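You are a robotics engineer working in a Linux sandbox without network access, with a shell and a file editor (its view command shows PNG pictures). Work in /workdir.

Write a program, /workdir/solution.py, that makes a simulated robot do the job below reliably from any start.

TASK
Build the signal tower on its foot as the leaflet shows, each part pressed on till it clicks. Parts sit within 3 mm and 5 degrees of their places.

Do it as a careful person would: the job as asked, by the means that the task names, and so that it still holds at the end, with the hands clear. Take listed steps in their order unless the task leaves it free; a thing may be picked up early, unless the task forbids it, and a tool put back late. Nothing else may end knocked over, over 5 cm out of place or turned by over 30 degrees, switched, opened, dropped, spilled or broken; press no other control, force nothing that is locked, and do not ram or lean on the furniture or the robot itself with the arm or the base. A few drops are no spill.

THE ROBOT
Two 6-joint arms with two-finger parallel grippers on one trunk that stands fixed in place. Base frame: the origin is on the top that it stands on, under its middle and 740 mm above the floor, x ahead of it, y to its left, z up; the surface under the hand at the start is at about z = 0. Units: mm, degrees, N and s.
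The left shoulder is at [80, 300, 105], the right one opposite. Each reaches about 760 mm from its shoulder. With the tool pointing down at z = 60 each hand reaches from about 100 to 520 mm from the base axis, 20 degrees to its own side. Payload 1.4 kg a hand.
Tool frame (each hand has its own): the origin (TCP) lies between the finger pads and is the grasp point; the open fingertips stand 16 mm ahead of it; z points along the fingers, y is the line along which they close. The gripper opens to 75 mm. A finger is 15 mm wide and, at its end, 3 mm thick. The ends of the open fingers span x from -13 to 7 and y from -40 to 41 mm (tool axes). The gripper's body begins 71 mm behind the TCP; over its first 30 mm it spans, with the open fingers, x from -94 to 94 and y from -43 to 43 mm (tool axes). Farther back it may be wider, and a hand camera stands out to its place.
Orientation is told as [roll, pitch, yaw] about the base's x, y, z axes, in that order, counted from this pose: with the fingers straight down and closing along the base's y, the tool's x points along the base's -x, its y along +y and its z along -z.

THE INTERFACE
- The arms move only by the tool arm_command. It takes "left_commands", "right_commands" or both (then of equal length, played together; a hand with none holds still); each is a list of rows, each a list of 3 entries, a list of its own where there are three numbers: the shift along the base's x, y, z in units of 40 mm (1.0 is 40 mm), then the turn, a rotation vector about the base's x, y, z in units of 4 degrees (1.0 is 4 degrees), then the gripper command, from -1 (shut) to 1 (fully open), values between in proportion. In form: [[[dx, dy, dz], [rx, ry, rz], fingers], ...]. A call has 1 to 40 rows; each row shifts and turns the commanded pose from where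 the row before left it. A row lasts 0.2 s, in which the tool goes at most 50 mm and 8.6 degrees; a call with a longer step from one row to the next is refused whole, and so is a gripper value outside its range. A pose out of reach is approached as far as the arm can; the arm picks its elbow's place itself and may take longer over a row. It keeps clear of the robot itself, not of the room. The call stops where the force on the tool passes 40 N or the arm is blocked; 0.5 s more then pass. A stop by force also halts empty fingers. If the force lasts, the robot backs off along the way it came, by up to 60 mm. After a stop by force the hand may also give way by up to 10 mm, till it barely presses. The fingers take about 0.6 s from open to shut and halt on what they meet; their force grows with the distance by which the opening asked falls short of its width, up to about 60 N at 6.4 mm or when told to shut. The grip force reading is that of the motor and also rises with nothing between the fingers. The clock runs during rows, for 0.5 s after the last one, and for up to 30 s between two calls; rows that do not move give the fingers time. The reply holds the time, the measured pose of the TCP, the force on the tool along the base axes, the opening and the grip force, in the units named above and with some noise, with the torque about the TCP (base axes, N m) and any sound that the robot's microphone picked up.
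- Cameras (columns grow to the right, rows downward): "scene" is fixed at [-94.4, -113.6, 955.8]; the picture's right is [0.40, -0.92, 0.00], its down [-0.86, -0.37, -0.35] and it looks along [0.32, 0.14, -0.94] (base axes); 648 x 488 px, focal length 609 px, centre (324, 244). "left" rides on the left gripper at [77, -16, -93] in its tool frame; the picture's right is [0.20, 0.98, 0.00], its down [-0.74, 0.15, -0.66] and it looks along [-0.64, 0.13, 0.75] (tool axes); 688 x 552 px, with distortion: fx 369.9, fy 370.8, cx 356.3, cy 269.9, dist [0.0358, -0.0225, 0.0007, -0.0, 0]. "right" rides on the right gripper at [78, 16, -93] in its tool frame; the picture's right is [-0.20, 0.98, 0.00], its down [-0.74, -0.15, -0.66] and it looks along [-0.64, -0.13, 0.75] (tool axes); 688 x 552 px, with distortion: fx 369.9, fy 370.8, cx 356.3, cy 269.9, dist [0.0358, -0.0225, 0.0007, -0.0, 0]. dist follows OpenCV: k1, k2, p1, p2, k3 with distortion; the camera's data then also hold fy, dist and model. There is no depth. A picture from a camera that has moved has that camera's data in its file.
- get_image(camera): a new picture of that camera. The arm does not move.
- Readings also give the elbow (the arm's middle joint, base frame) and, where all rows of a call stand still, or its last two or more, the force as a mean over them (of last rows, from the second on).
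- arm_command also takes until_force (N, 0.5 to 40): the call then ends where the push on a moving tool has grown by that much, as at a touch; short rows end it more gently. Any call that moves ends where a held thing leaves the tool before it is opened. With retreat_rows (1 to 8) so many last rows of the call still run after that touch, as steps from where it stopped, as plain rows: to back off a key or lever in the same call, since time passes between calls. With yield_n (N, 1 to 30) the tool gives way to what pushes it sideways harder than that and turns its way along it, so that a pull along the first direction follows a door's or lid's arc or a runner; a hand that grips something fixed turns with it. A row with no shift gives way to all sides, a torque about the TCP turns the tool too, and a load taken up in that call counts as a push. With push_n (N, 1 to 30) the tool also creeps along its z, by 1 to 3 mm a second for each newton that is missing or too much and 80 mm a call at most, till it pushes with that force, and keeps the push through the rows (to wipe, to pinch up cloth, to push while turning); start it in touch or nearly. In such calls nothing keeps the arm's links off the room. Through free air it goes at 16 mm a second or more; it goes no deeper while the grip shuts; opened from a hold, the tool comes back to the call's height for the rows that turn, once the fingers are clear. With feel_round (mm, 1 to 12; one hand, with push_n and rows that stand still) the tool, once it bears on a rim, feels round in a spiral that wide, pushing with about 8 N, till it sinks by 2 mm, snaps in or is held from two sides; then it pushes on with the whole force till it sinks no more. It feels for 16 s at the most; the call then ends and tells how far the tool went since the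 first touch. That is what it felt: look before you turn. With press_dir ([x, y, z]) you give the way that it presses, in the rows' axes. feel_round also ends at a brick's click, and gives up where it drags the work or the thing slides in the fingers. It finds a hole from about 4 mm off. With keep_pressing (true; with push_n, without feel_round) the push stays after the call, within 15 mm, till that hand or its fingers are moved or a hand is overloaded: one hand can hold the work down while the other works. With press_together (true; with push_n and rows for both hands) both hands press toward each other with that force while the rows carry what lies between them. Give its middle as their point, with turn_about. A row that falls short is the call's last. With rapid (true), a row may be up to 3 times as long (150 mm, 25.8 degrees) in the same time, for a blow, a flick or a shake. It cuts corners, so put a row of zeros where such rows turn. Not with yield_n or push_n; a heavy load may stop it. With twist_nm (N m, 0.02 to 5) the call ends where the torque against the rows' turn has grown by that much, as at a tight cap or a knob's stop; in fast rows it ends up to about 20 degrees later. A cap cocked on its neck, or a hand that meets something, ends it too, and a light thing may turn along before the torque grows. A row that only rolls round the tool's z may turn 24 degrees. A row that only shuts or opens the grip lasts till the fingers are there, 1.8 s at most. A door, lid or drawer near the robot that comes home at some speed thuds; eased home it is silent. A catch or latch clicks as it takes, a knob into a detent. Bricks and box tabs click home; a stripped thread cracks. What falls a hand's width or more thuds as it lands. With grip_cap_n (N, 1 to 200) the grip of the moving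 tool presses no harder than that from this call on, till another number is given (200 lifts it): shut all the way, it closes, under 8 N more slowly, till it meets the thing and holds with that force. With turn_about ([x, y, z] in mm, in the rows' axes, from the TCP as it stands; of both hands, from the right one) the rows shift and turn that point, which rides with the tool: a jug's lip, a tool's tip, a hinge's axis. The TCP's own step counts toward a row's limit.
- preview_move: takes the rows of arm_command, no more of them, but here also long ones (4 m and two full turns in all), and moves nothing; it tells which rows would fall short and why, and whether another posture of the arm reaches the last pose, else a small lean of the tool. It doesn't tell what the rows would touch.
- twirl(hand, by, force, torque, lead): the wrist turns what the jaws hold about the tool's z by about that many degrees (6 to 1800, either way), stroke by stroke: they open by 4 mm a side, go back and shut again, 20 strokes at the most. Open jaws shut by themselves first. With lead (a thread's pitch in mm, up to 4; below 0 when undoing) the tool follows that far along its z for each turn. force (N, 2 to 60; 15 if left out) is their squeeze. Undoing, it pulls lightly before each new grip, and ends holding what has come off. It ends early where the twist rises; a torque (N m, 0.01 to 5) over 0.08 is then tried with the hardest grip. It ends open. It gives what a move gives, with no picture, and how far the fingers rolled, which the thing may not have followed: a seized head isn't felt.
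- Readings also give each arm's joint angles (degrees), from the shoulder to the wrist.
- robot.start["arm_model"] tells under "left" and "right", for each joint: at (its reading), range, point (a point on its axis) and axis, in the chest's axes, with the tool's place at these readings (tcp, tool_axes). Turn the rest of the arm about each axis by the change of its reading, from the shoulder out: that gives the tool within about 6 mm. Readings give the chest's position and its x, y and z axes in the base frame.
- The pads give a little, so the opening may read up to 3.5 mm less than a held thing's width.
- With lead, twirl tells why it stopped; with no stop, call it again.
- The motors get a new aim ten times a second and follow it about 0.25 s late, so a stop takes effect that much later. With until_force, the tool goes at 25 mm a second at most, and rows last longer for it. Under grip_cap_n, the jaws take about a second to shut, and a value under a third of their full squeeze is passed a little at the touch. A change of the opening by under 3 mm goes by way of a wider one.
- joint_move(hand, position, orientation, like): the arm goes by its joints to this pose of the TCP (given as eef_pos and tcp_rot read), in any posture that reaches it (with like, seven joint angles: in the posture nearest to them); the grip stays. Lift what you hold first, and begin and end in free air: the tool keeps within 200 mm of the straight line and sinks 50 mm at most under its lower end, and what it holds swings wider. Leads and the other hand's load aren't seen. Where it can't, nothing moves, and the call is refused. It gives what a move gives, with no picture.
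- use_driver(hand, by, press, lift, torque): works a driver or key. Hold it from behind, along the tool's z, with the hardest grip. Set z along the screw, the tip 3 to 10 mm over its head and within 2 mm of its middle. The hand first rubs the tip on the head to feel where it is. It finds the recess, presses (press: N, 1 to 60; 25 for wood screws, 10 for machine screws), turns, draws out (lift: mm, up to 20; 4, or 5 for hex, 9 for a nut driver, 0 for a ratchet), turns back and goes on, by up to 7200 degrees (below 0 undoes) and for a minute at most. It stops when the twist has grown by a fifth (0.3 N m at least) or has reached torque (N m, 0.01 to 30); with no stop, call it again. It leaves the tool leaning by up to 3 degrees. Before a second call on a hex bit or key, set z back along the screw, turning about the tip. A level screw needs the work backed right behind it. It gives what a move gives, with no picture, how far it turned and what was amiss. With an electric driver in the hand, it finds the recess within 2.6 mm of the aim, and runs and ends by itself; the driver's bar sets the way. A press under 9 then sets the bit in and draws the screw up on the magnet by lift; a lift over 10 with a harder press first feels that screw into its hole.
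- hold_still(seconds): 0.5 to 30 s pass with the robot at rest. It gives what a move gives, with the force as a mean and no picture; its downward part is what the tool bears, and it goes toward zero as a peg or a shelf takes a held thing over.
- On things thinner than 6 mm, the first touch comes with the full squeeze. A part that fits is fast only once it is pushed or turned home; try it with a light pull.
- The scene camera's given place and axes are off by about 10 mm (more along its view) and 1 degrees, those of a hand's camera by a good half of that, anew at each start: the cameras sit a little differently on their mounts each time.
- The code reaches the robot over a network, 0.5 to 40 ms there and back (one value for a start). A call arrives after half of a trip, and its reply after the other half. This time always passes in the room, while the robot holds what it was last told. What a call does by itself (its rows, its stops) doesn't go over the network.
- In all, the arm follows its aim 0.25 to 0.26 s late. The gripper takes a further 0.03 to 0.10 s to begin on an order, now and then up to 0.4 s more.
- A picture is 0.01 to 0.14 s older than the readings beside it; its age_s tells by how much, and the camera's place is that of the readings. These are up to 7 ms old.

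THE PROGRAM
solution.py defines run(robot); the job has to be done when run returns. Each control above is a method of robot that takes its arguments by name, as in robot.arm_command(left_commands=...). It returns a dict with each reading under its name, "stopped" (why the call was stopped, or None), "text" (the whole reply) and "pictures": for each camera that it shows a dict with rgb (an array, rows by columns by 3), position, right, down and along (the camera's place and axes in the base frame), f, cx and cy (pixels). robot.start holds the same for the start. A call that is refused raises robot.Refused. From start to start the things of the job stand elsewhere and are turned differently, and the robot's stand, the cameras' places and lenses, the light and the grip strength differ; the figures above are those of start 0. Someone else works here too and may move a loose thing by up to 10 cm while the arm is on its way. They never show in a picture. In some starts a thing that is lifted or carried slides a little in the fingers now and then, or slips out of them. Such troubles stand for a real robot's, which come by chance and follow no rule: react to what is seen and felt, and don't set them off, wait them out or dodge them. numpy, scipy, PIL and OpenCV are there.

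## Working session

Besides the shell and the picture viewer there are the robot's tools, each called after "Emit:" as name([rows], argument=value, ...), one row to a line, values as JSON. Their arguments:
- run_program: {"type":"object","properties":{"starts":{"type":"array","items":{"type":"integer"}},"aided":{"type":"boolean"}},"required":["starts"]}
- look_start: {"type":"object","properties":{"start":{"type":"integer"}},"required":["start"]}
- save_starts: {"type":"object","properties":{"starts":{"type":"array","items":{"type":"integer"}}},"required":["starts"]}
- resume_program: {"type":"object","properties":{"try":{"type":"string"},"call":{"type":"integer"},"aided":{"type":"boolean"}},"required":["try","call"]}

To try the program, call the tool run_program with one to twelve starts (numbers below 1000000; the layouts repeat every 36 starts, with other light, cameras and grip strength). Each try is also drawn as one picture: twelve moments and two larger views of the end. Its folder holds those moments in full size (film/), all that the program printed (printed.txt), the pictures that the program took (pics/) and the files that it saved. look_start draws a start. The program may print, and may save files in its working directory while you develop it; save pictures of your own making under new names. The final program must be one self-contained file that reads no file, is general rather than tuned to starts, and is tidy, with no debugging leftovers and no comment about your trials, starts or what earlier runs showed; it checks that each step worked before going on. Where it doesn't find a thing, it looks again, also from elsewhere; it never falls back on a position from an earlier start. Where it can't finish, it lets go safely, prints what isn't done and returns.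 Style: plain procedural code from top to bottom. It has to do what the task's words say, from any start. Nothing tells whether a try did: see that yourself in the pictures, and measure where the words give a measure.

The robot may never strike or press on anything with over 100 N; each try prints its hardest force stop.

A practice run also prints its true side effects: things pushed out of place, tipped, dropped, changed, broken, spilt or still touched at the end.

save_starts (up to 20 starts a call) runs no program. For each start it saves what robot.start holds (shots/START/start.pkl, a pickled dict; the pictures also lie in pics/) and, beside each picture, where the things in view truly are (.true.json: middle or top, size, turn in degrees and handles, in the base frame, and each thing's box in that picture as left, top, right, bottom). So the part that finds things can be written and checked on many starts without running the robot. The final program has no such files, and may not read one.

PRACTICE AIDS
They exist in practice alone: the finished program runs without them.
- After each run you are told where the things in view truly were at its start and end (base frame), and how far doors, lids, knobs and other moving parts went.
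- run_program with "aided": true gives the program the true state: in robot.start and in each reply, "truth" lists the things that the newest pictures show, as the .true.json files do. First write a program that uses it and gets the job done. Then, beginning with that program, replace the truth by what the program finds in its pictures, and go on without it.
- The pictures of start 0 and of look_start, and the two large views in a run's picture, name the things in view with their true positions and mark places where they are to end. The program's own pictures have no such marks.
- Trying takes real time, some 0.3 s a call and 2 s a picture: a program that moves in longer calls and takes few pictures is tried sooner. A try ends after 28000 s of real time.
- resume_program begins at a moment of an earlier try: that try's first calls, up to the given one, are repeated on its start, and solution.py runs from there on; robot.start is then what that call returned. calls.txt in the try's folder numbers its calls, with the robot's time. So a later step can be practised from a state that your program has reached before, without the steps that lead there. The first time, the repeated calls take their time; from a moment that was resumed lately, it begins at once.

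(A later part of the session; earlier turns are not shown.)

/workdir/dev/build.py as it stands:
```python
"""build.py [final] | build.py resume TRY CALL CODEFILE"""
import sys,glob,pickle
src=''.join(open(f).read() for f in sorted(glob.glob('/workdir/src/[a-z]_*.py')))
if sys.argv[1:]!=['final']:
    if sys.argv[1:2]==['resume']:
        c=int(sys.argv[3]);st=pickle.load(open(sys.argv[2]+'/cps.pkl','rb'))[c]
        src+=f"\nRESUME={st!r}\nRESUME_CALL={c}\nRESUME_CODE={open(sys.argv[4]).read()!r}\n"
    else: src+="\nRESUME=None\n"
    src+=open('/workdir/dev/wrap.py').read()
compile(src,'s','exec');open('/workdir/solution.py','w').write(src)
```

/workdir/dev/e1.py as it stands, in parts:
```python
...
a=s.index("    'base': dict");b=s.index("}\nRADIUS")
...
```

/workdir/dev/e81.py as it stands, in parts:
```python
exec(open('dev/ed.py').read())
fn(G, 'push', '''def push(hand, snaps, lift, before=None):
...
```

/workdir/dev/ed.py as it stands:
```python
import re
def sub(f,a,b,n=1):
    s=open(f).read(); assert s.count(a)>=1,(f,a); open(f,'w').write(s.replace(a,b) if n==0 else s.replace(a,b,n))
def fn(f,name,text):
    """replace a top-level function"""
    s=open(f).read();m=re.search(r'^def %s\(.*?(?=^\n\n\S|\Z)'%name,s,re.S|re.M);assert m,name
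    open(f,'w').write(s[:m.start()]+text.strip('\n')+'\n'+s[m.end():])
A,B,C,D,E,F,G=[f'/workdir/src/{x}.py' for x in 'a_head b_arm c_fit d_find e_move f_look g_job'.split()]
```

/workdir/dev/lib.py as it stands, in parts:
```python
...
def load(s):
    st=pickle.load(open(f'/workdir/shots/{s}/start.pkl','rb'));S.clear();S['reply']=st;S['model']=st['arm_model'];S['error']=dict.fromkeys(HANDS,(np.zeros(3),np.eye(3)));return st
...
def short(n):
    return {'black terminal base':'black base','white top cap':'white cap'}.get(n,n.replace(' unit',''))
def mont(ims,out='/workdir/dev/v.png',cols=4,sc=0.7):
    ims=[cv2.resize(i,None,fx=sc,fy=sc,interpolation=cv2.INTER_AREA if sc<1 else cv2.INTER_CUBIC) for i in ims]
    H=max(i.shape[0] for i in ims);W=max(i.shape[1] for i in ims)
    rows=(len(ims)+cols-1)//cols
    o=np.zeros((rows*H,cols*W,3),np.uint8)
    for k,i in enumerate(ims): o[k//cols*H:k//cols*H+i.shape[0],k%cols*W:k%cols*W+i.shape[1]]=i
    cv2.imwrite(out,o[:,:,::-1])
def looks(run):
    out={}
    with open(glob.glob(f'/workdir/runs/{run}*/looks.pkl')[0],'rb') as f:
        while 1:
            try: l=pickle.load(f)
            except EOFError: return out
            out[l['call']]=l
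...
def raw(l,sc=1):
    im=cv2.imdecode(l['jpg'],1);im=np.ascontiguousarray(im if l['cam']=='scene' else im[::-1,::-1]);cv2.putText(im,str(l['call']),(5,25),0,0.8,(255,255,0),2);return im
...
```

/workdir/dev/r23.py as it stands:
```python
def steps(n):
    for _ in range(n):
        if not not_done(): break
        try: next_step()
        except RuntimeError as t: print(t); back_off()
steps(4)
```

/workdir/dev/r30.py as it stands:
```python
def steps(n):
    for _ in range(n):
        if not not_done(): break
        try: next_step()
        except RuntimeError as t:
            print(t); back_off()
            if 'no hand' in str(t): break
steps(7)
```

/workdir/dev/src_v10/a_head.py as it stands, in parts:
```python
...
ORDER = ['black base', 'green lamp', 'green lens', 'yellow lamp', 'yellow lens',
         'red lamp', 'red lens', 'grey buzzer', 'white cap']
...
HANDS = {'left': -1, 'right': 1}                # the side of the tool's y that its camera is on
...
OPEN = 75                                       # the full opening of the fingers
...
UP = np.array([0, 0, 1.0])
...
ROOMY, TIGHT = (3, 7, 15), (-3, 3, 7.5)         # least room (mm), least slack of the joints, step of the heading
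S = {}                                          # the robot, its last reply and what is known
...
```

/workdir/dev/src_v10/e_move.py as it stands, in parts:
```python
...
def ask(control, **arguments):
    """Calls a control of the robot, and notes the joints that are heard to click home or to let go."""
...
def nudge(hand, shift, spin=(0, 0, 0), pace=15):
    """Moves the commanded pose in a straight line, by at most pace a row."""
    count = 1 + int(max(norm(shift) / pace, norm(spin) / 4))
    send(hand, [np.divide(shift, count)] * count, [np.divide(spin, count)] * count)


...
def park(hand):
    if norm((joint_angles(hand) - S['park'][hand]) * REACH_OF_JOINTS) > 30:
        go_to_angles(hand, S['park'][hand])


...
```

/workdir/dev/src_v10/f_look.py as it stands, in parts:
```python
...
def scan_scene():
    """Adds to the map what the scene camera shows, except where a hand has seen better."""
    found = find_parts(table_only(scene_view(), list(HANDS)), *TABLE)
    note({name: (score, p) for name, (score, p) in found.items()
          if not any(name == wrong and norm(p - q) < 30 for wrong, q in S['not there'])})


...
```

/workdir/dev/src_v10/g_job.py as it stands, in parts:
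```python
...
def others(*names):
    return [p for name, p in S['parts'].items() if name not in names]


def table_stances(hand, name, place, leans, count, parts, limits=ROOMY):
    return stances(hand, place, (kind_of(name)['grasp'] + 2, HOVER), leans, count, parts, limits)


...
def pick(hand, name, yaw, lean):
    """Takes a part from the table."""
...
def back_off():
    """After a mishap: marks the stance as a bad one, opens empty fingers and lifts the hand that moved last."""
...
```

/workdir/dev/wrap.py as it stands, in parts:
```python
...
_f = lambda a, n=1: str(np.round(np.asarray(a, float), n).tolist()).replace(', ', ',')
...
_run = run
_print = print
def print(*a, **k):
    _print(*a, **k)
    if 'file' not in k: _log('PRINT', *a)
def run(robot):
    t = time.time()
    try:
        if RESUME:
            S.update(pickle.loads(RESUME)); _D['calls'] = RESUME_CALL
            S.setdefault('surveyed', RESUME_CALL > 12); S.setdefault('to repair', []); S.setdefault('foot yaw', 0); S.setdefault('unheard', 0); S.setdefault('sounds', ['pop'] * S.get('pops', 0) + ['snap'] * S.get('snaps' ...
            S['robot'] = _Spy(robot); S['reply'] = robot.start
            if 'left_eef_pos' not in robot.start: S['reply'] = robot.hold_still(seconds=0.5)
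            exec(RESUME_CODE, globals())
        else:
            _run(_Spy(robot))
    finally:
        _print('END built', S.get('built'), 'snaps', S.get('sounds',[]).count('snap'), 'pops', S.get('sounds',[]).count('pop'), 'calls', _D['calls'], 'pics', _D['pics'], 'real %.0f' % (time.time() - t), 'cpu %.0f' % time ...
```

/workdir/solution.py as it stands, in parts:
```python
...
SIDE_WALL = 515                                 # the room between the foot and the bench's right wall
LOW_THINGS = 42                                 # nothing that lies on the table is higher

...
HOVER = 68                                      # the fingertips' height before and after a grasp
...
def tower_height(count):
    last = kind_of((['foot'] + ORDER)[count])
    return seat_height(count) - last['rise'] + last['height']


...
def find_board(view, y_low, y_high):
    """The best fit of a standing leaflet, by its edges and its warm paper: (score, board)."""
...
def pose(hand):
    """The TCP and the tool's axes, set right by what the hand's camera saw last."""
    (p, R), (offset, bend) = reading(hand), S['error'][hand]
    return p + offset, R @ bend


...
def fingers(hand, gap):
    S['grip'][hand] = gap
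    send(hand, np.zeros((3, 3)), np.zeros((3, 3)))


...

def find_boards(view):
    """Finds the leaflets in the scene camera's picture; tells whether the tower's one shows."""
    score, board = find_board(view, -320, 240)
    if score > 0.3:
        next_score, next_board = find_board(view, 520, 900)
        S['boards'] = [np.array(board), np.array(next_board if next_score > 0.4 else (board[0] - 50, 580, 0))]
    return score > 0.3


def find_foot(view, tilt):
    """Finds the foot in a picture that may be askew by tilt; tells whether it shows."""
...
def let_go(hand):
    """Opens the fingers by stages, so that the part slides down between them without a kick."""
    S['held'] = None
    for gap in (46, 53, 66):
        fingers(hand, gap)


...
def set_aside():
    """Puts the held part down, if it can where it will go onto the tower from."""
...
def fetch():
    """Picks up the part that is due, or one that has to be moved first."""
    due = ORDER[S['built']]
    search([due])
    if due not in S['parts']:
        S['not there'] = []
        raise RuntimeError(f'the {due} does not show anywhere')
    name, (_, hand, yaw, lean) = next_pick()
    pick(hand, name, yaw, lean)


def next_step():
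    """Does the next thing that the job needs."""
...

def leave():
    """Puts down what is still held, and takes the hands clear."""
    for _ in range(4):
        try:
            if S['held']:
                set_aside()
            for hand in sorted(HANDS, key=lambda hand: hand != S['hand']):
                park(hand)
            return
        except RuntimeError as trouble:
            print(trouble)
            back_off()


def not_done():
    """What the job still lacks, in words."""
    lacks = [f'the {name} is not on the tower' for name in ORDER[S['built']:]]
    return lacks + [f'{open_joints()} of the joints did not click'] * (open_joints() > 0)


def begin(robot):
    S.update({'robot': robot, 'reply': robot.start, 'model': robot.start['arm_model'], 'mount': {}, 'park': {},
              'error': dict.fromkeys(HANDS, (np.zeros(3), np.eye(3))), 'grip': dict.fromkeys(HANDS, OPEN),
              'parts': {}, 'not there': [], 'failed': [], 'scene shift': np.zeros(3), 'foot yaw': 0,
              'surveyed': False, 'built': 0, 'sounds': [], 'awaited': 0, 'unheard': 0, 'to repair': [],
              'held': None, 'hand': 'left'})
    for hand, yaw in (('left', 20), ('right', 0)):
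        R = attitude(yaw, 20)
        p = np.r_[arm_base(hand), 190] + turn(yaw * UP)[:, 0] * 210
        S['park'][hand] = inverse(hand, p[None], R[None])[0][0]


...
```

```bash
cd /workdir; grep -n "STEP\|PICK" runs/068_start346/log.txt | head -4; cat dev/wrap.py | head -60; cat > dev/r32.py <<'E'
rng=np.random.default_rng(1)
for rep in range(2):
  for name in ['green lens','yellow lamp','yellow lens','red lamp','red lens','black base','grey buzzer','white cap']:
    try:
        S['built']=0;S['parts'].pop(name,None);S['not there']=[]
        for h in HANDS: park(h)
        scan_scene()
        if name not in S['parts']: _print('unseen',name);continue
        plans=[(c,h,y,l) for h in HANDS for l,(c,y) in table_stances(h,name,S['parts'][name],(20,25),0,others(name),ROOMY).items()]
        if not plans: continue
        _,h,y,l=max(plans);pick(h,name,y,l)
        nudge(h,rng.uniform(60,130)*UP,rng.normal(0,6,3)*[1,1,0]);t=rng.uniform(0,6.3);d=np.array([np.cos(t),np.sin(t),0.3])*22
        nudge(h,-2*d);S['held']=None
        rows=[[(d/40).tolist(),[0,0,0],g] for g in (-1,0.5,0.5,0.5)]
        S['reply']=ask('arm_command',**{h+'_commands':rows});S['grip'][h]=OPEN
        S['reply']=ask('hold_still',seconds=2)
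    except RuntimeError as t: _print(name,t);back_off()
  for h in HANDS: park(h)
  r=ask('get_image',camera='scene')
  _print([(t['name'],np.round(t['middle']).tolist()) for t in r['truth'] if 'middle' in t and t['name'].split()[0] not in ('orange','brass','leaflet')])
E
python3 dev/build.py resume runs/068_start346 $(grep -m2 "STEP" runs/068_start346/log.txt | tail -1 | sed 's/\[\([0-9]*\)\].*/\1/') dev/r32.py
```

```text
1:[0] STEP built 0 snaps 0 pops 0
32:[13] STEP built 0 snaps 0 pops 0
36:[14] PICK left black base -30.4 20
63:[25] STEP built 0 snaps 0 pops 0


# ======================= development wrapper
import pickle, time, traceback
_D = dict(calls=0, pics=0, looks=[], cps={})
_f = lambda a, n=1: str(np.round(np.asarray(a, float), n).tolist()).replace(', ', ',')
def _log(*a):
    with open('log.txt', 'a') as o: print(f"[{_D['calls']}]", *a, file=o)
def _snap(): return pickle.dumps({k: v for k, v in S.items() if k not in ('robot', 'reply')})
class _Spy:
    def __init__(s, r): s.r = r; s.start = r.start; s.Refused = r.Refused
    def __getattr__(s, n):
        def call(**k):
            out = getattr(s.r, n)(**k); _D['calls'] += 1
            if n == 'get_image':
                _D['pics'] += 1
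                _D['looks'].append(dict(call=_D['calls'], cam=k['camera'], S=_snap(), pic={a: b for a, b in out['pictures'][k['camera']].items() if a != 'rgb'},
                    jpg=cv2.imencode('.png', out['pictures'][k['camera']]['rgb'])[1], truth=out.get('truth'), reply={a: b for a, b in S['reply'].items() if a not in ('pictures', 'truth', 'arm_model')}))
                with open('looks.pkl', 'ab') as o: pickle.dump(_D['looks'].pop(), o)
                t = [(x['name'][:9], x['centre'], x['foot_top_z'][0], x['tilt']) for x in out.get('truth') or [] if 'foot' in S and 'tilt' in x and norm(np.array(x['centre'][:2]) - S['foot'][:2]) < 45 and k['camera'] != 'scene']
                _log('   pic', k['camera'], *sorted(t, key=lambda x: x[2])[-2:])
            elif n == 'arm_command':
                h = 'left' if 'left_commands' in k else 'right'
                extra = [l[:200] for l in out['text'].split('\n') if not l.startswith(('left_', 'right_', 'chest', 'time_s')) and 'joints allow' not in l]
                _log('   mv', h[0], len(k[h + '_commands']), _f(40 * np.sum([r[0] for r in k[h + '_commands']], 0)), '>', _f(out[h + '_eef_pos']), _f(out[h + '_tcp_rot']), 'F', _f(out[h + '_force']), 'g', out[h + '_finger_gap'], *extra)
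                if extra and not extra == ['heard: snap']: print(f"[{_D['calls']}]", *extra)
            elif n == 'hold_still':
                _log('   hold F', _f(out[S['hand'] + '_force']), *[l for l in out['text'].split('\n') if 'heard' in l])
            return out
        return call
def _trace(name, after=None, before=None):
    if name not in globals(): return
    fn = globals()[name]
    def w(*a, **k):
        if before: before(*a, **k)
        out = fn(*a, **k)
        if after: after(out, *a, **k)
        return out
    globals()[name] = w
def _cp():
    _D['cps'][_D['calls']] = _snap(); pickle.dump(_D['cps'], open('cps.pkl', 'wb'))
def _rel(h):
    if not S['held']: return ''
    p, R = pose(h)
    return 'off ' + _f(p + R @ S['held']['p'] - S['foot'] - seat_height(S['built']) * UP) + ' tilt ' + _f(np.degrees((R @ S['held']['R'][:, 2])[:2]))
_err = lambda h: f"err {_f(S['error'][h][0])} bend {_f(turn_of(S['error'][h][1]))}"
_trace('locate', lambda o, v, sh, p, R, *a: _log('  locate', a, 'share %.2f %.1f' % (o['share'], o['score']), 'd', _f(o['p'] - p), 'tilt', _f(np.degrees((o['R'][:, 2] - R[:, 2])[:2]))))
_trace('see_part', lambda o, h, v, n, s: _log('  see_part', n, _f(o), _err(h)))
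_trace('see_held', lambda o, h, *a: _log('  held', _f(S['held']['p']), _f(np.degrees(S['held']['R'][:2, 2]))))
_trace('see_tower', lambda o, h, *a: _log('  tower', _err(h), _rel(h)))
_trace('sway', lambda o, *a: (_log('  sway', _f((o @ turn(bearing(S['hand'], S['foot']) * UP))[:2], 2)), _D.setdefault('sw', []).append(_f((o @ turn(bearing(S['hand'], S['foot']) * UP))[:2], 2))))
_trace('fit_fingers', lambda o, h, p: _log('  calib', h, '%.2f' % o[0], _f(o[1]['p'])))
_trace('note', lambda o, f: _log('  note', *[f'{n}:{s:.2f}{_f(p[:2], 0)}' for n, (s, p) in f.items()]))
for _n in ('survey', 'search', 'pick', 'mount', 'press', 'grasp', 'see_top', 'back_off', 'put_down', 'park', 'travel', 'refasten', 'push', 'reseat', 'recover', 'fasten', 'lay_up', 'stand_up'):
    _trace(_n, before=lambda *a, _n=_n: (_log(_n.upper(), *[_f(x) if isinstance(x, (np.ndarray, float)) else x for x in a if not isinstance(x, dict) and np.ndim(x) < 2]), _cp()))
_trace('next_step', before=lambda: (_cp(), _log('STEP built', S['built'], 'snaps', clicks(), 'pops', S['sounds'].count('pop'))))
_run = run
_print = print
def print(*a, **k):
    _print(*a, **k)
```

Emit:
resume_program(try="068_start346", call=13, aided=true)

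```text
start 346: the program ran to its end; ended at 342 s after 234 calls; force stops 0; side effects: none; picture: runs/069_start346/film.png
truly, at the start (base frame, mm): black terminal base middle [331.0, 123.0, 15.0], turned -178.0 degrees; green lamp unit middle [187.0, -315.0, 19.0], turned 170.0 degrees; green lens middle [151.0, -173.0, 19.0], turned 75.0 degrees; yellow lamp unit middle [104.0, 93.0, 19.0], turned 71.0 degrees; yellow lens middle [396.0, 46.0, 19.0], turned -106.0 degrees; red lamp unit middle [60.0, -105.0, 19.0], turned 93.0 degrees; red lens middle [383.0, -197.0, 19.0], turned -131.0 degrees; grey buzzer middle [291.0, -321.0, 14.0], turned 165.0 degrees; white top cap middle [296.0, -26.0, 9.0], turned -40.0 degrees; orange finger pin middle [320.0, 305.0, 24.0], turned -90.0 degrees; orange finger pin middle [320.0, 345.0, 24.0], turned -90.0 degrees; orange finger pin middle [320.0, 385.0, 24.0], turned -90.0 degrees; orange finger pin middle [320.0, 425.0, 24.0], turned -90.0 degrees; brass air fitting middle [225.0, 362.0, 20.0], turned -90.0 degrees; leaflet middle [570.0, -158.0, 133.0], turned -85.0 degrees; leaflet middle [549.0, 570.0, 133.0], turned -90.0 degrees
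truly, at the end (base frame, mm): black terminal base middle [333.0, 135.0, 15.0], turned 148.0 degrees; green lamp unit middle [187.0, -315.0, 19.0], turned 170.0 degrees; green lens middle [113.0, -124.0, 19.0], turned 130.0 degrees; yellow lamp unit middle [30.0, 139.0, 17.0], turned 4.0 degrees; yellow lens middle [440.0, 106.0, 19.0], turned -112.0 degrees; red lamp unit middle [59.0, -104.0, 19.0], turned 93.0 degrees; red lens middle [450.0, -182.0, 19.0], turned -142.0 degrees; grey buzzer middle [432.0, -392.0, 14.0], turned 162.0 degrees; white top cap middle [302.0, -4.0, 9.0], turned -40.0 degrees; brass air fitting middle [225.0, 362.0, 20.0], turned -90.0 degrees; brass air fitting middle [225.0, 408.0, 20.0], turned -90.0 degrees; orange finger pin middle [320.0, 385.0, 24.0], turned -90.0 degrees; orange finger pin middle [320.0, 345.0, 24.0], turned -90.0 degrees; orange finger pin middle [320.0, 425.0, 24.0], turned -90.0 degrees; orange finger pin middle [320.0, 305.0, 24.0], turned -90.0 degrees; leaflet middle [570.0, -158.0, 133.0], turned -85.0 degrees
[28] heard: thud
[45] heard: thud
[62] heard: thud
[79] heard: thud
[96] left hand out of reach, approached as far as the arm can: row 4 (row 4: joint 4 at its end (1 is at the shoulder); short by 13.0 mm and 0.0 degrees) heard: thud
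[113] heard: thud
[130] left hand out of reach, approached as far as the arm can: row 3 (row 3: joint 4 at its end (1 is at the shoulder); short by 12.0 mm and 0.0 degrees) heard: thud
[]
[148] heard: thud
[164] heard: thud
[184] left hand out of reach, approached as far as the arm can: row 3 (row 3: joint 4 at its end (1 is at the shoulder); short by 17.0 mm and 0.0 degrees) heard: thud
red lamp something holds the right hand back
[210] heard: thud
[227] heard: thud
unseen grey buzzer
[244] heard: thud
[]
END built 0 snaps 0 pops 0 calls 247 pics 72 real 513 cpu 45
```

```bash
cd /workdir; python3 - <<'E'
exec(open('/workdir/dev/lib.py').read())
L=looks('069_start346')
sc=[c for c in L if L[c]['cam']=='scene'];print(sc)
prev={}
for c in sc:
    for t in L[c]['truth'] or []:
        if short(t['name']) in ORDER:
            k=(tuple(np.round(t['centre'],-1)[:2]),round(t.get('tilt',0),-1))
            if prev.get(t['name'])!=k and t['name'] in prev: print(c,t['name'],t['centre'],t.get('tilt'))
            prev[t['name']]=k
mont([raw(L[c])[60:488,100:648] for c in (sc[7],sc[-1])],cols=2,sc=1.2)
E
```

```text
[15, 31, 48, 65, 66, 82, 99, 116, 133, 134, 151, 167, 187, 197, 213, 230, 231, 247]
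31 green lens [121.0, -101.0, 19.0] 0
48 yellow lamp unit [71.0, 81.0, 19.0] 0
65 yellow lens [440.0, 98.0, 19.0] 0
82 red lens [387.0, -216.0, 19.0] 0
99 black terminal base [295.0, 120.0, 15.0] 0
116 grey buzzer [432.0, -392.0, 14.0] 0
133 white top cap [311.0, -19.0, 9.0] 0
151 green lens [110.0, -102.0, 21.0] 171
167 yellow lamp unit [30.0, 139.0, 17.0] 124
187 yellow lens [440.0, 106.0, 19.0] 0
197 green lens [113.0, -124.0, 19.0] 180
213 red lens [450.0, -182.0, 19.0] 0
230 black terminal base [333.0, 135.0, 15.0] 180
247 white top cap [302.0, -4.0, 9.0] 0
```

View /workdir/dev/v.png

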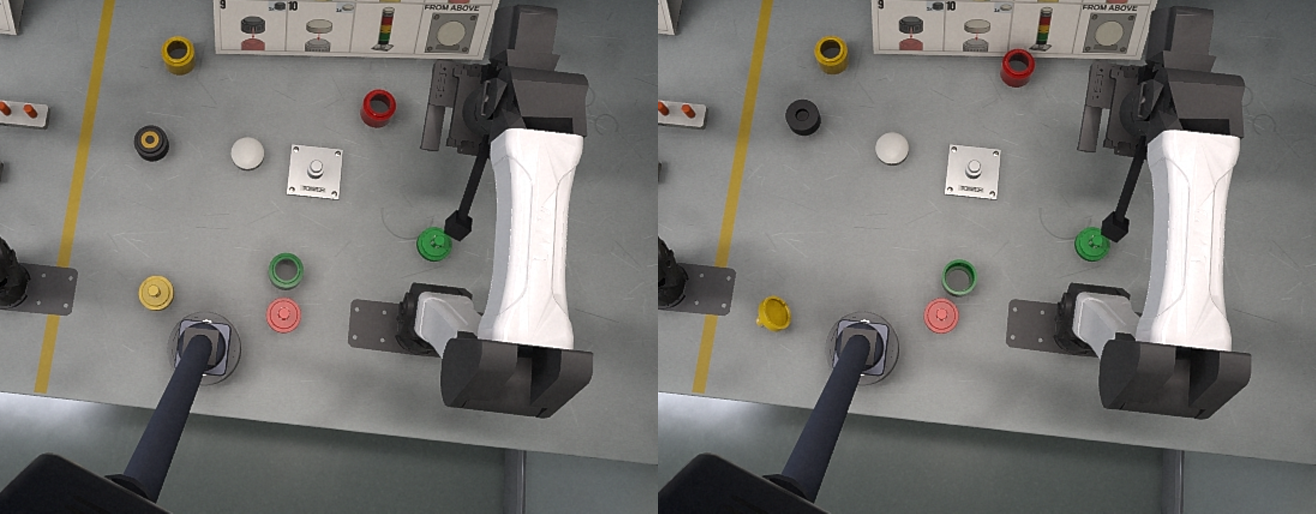

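```bash
cd /workdir; python3 - <<'E'
exec(open('dev/ed.py').read())
sub(A,'''LOW_THINGS = 42 ''','''NEXT_BOARD = (-50, 580)                         # the nearest that the next bench's leaflet may be: x from ours, and y
LOW_THINGS = 42 ''')
fn(G,'find_boards','''
def find_boards(view):
    """Finds the leaflets that the arms must keep clear of; tells whether the tower's one shows."""
    score, board = find_board(view, -320, 240)
    if score > 0.3:
        next_score, next_board = find_board(view, 520, 900)
        keep_out = next_board if next_score > 0.4 else (board[0] + NEXT_BOARD[0], NEXT_BOARD[1], 0)
        S['boards'] = [np.array(board), np.array(keep_out)]
    return score > 0.3
''')
sub(G,'''        S['not there'] = []
        raise RuntimeError(f'the {due} does not show anywhere')''','''        S['not there'] = []
        S['patience'] -= 6
        raise RuntimeError(f'the {due} does not show upright anywhere')''')
fn(G,'back_off','''
def back_off(trouble):
    """After a mishap: marks the stance as a bad one, opens empty fingers and lifts the hand that moved last."""
    print(trouble)
    hand = S['hand']
    S['patience'] -= 1
    S['failed'] += [S.pop('stance')] if 'stance' in S else []
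    with suppress(RuntimeError):
        if not S['held']:
            fingers(hand, OPEN)
        if pose(hand)[0][2] < max(90, tower_height(S['built']) + 50):
            nudge(hand, 50 * UP, pace=10)


def set_down_here():
    """Lowers the held part till it stands on the table or on what is below it, and lets it go."""
    hand, bottom = S['held']['hand'], S['held']['p']
    for _ in range(100):
        p, R = pose(hand)
        if (p + R @ bottom)[2] < 3 or S['reply'][hand + '_force'][2] > 8:
            break
        nudge(hand, -3 * UP, pace=3)
    let_go(hand)
    nudge(hand, HOVER * UP)
''')
fn(G,'leave','''
def leave():
    """Puts down what is still held, and takes the hands clear."""
    for attempt in range(6):
        try:
            if S['held'] and attempt < 3:
                set_aside()
            elif S['held']:
                set_down_here()
            for hand in sorted(HANDS, key=lambda hand: hand != S['hand']):
                park(hand)
            return
        except RuntimeError as trouble:
            back_off(trouble)
''')
sub(G,"""'held': None, 'hand': 'left'})""","""'held': None, 'hand': 'left', 'patience': 26})""")
fn(G,'run','''
def run(robot):
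    begin(robot)
    for _ in range(100):
        if not not_done() or S['patience'] <= 0:
            break
        try:
            next_step()
        except Exception as trouble:            # whatever went wrong, the hands must end up safe
            back_off(trouble)
    if 'foot' in S:
        leave()
    print('not done: ' + '; '.join(not_done()) if not_done() else 'the tower is built')
''')
E
sed -n 60,200p dev/wrap.py; cat dev/build.py; python3 dev/build.py final; awk 'length>120{print FILENAME": "FNR": "length}' solution.py; python3 - <<'E'
import re,ast,collections
s=open('/workdir/solution.py').read();t=ast.parse(s)
names=collections.Counter(n.id for n in ast.walk(t) if isinstance(n,ast.Name) and isinstance(n.ctx,ast.Load))
for n in t.body:
    ids=[]
    if isinstance(n,ast.FunctionDef): ids=[n.name]
    elif isinstance(n,ast.Assign): ids=[x.id for x in ast.walk(n.targets[0]) if isinstance(x,ast.Name)]
    elif isinstance(n,(ast.Import,ast.ImportFrom)): ids=[a.asname or a.name for a in n.names]
    for i in ids:
        if not names[i]: print('unused',i)
    if isinstance(n,ast.FunctionDef):
        st={x.id for x in ast.walk(n) if isinstance(x,ast.Name) and isinstance(x.ctx,ast.Store)}|{a.arg for a in n.args.args}
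        ld={x.id for x in ast.walk(n) if isinstance(x,ast.Name) and isinstance(x.ctx,ast.Load)}
        if st-ld-{'_'}: print(n.name,'unused locals',st-ld-{'_'})
print(len(s.splitlines()))
E
```

```text
    _print(*a, **k)
    if 'file' not in k: _log('PRINT', *a)
def run(robot):
    t = time.time()
    try:
        if RESUME:
            S.update(pickle.loads(RESUME)); _D['calls'] = RESUME_CALL
            S.setdefault('surveyed', RESUME_CALL > 12); S.setdefault('to repair', []); S.setdefault('foot yaw', 0); S.setdefault('unheard', 0); S.setdefault('sounds', ['pop'] * S.get('pops', 0) + ['snap'] * S.get('snaps', 0))
            S['robot'] = _Spy(robot); S['reply'] = robot.start
            if 'left_eef_pos' not in robot.start: S['reply'] = robot.hold_still(seconds=0.5)
            exec(RESUME_CODE, globals())
        else:
            _run(_Spy(robot))
    finally:
        _print('END built', S.get('built'), 'snaps', S.get('sounds',[]).count('snap'), 'pops', S.get('sounds',[]).count('pop'), 'calls', _D['calls'], 'pics', _D['pics'], 'real %.0f' % (time.time() - t), 'cpu %.0f' % time.process_time())
"""build.py [final] | build.py resume TRY CALL CODEFILE"""
import sys,glob,pickle
src=''.join(open(f).read() for f in sorted(glob.glob('/workdir/src/[a-z]_*.py')))
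if sys.argv[1:]!=['final']:
    if sys.argv[1:2]==['resume']:
        c=int(sys.argv[3]);st=pickle.load(open(sys.argv[2]+'/cps.pkl','rb'))[c]
        src+=f"\nRESUME={st!r}\nRESUME_CALL={c}\nRESUME_CODE={open(sys.argv[4]).read()!r}\n"
    else: src+="\nRESUME=None\n"
    src+=open('/workdir/dev/wrap.py').read()
compile(src,'s','exec');open('/workdir/solution.py','w').write(src)
unused run
1457
```

```bash
cd /workdir; sed -i "s/S.setdefault('unheard', 0);/S.setdefault('unheard', 0); S.setdefault('patience', 26);/" dev/wrap.py; sed -i 's/print(t); back_off()/back_off(t)/' dev/r23.py dev/r30.py; cat > dev/r33.py <<'E'
S['parts']={};scan_scene();_print({k:_f(v[:2],0) for k,v in S['parts'].items()})
name='white cap'
_,h,y,l=max((c,h,y,l) for h in HANDS for l,(c,y) in table_stances(h,name,S['parts'][name],(20,25),0,others(name),ROOMY).items())
pick(h,name,y,l);nudge(h,40*UP);set_down_here()
S['patience']=12
begin=lambda r:None
_run(S['robot'])
E
python3 - <<'E'
import pickle;print(sorted(pickle.load(open('/workdir/runs/069_start346/cps.pkl','rb')))[-4:])
E
python3 dev/build.py resume runs/069_start346 245 dev/r33.py
```

```text
[231, 237, 245, 246]
```

Emit:
resume_program(try="069_start346", call=245, aided=true)

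```text
start 346: the program ran to its end; ended at 764 s after 251 calls; force stops 0; side effects: none; picture: runs/070_start346/film.png
truly, at the start (base frame, mm): black terminal base middle [331.0, 123.0, 15.0], turned -178.0 degrees; green lamp unit middle [187.0, -315.0, 19.0], turned 170.0 degrees; green lens middle [151.0, -173.0, 19.0], turned 75.0 degrees; yellow lamp unit middle [104.0, 93.0, 19.0], turned 71.0 degrees; yellow lens middle [396.0, 46.0, 19.0], turned -106.0 degrees; red lamp unit middle [60.0, -105.0, 19.0], turned 93.0 degrees; red lens middle [383.0, -197.0, 19.0], turned -131.0 degrees; grey buzzer middle [291.0, -321.0, 14.0], turned 165.0 degrees; white top cap middle [296.0, -26.0, 9.0], turned -40.0 degrees; orange finger pin middle [320.0, 305.0, 24.0], turned -90.0 degrees; orange finger pin middle [320.0, 345.0, 24.0], turned -90.0 degrees; orange finger pin middle [320.0, 385.0, 24.0], turned -90.0 degrees; orange finger pin middle [320.0, 425.0, 24.0], turned -90.0 degrees; brass air fitting middle [225.0, 362.0, 20.0], turned -90.0 degrees; leaflet middle [570.0, -158.0, 133.0], turned -85.0 degrees; leaflet middle [549.0, 570.0, 133.0], turned -90.0 degrees
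truly, at the end (base frame, mm): black terminal base middle [327.0, 174.0, 15.0], turned -43.0 degrees; green lamp unit middle [187.0, -315.0, 19.0], turned 170.0 degrees; green lens middle [190.0, -20.0, 19.0], turned 90.0 degrees; yellow lamp unit middle [55.0, 99.0, 17.0], turned 3.0 degrees; yellow lens middle [437.0, 98.0, 19.0], turned -111.0 degrees; red lamp unit middle [60.0, -105.0, 19.0], turned 93.0 degrees; red lens middle [444.0, -205.0, 19.0], turned -148.0 degrees; grey buzzer middle [412.0, -298.0, 14.0], turned 176.0 degrees; white top cap middle [291.0, -51.0, 9.0], turned -21.0 degrees; brass air fitting middle [225.0, 362.0, 20.0], turned -90.0 degrees; brass air fitting middle [225.0, 408.0, 20.0], turned -90.0 degrees; orange finger pin middle [320.0, 385.0, 24.0], turned -90.0 degrees; orange finger pin middle [320.0, 345.0, 24.0], turned -90.0 degrees; orange finger pin middle [320.0, 425.0, 24.0], turned -90.0 degrees; orange finger pin middle [320.0, 305.0, 24.0], turned -90.0 degrees; leaflet middle [570.0, -158.0, 133.0], turned -85.0 degrees
{'white cap': '[304.0,-42.0]', 'green lens': '[198.0,-10.0]', 'red lamp': '[64.0,-96.0]', 'green lamp': '[192.0,-312.0]', 'red lens': '[454.0,-200.0]', 'yellow lens': '[63.0,105.0]'}
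the black base does not show upright anywhere
the black base does not show upright anywhere
not done: the black base is not on the tower; the green lamp is not on the tower; the green lens is not on the tower; the yellow lamp is not on the tower; the yellow lens is not on the tower; the red lamp is not on the tower; the red lens is not on the tower; the grey buzzer is not on the tower; the white cap is not on the tower
END built 0 snaps 0 pops 0 calls 496 pics 107 real 614 cpu 76
```

```bash
cd /workdir; python3 dev/build.py; rm -rf dev/src_v11; cp -r src dev/src_v11
```

```text
(no output)
```

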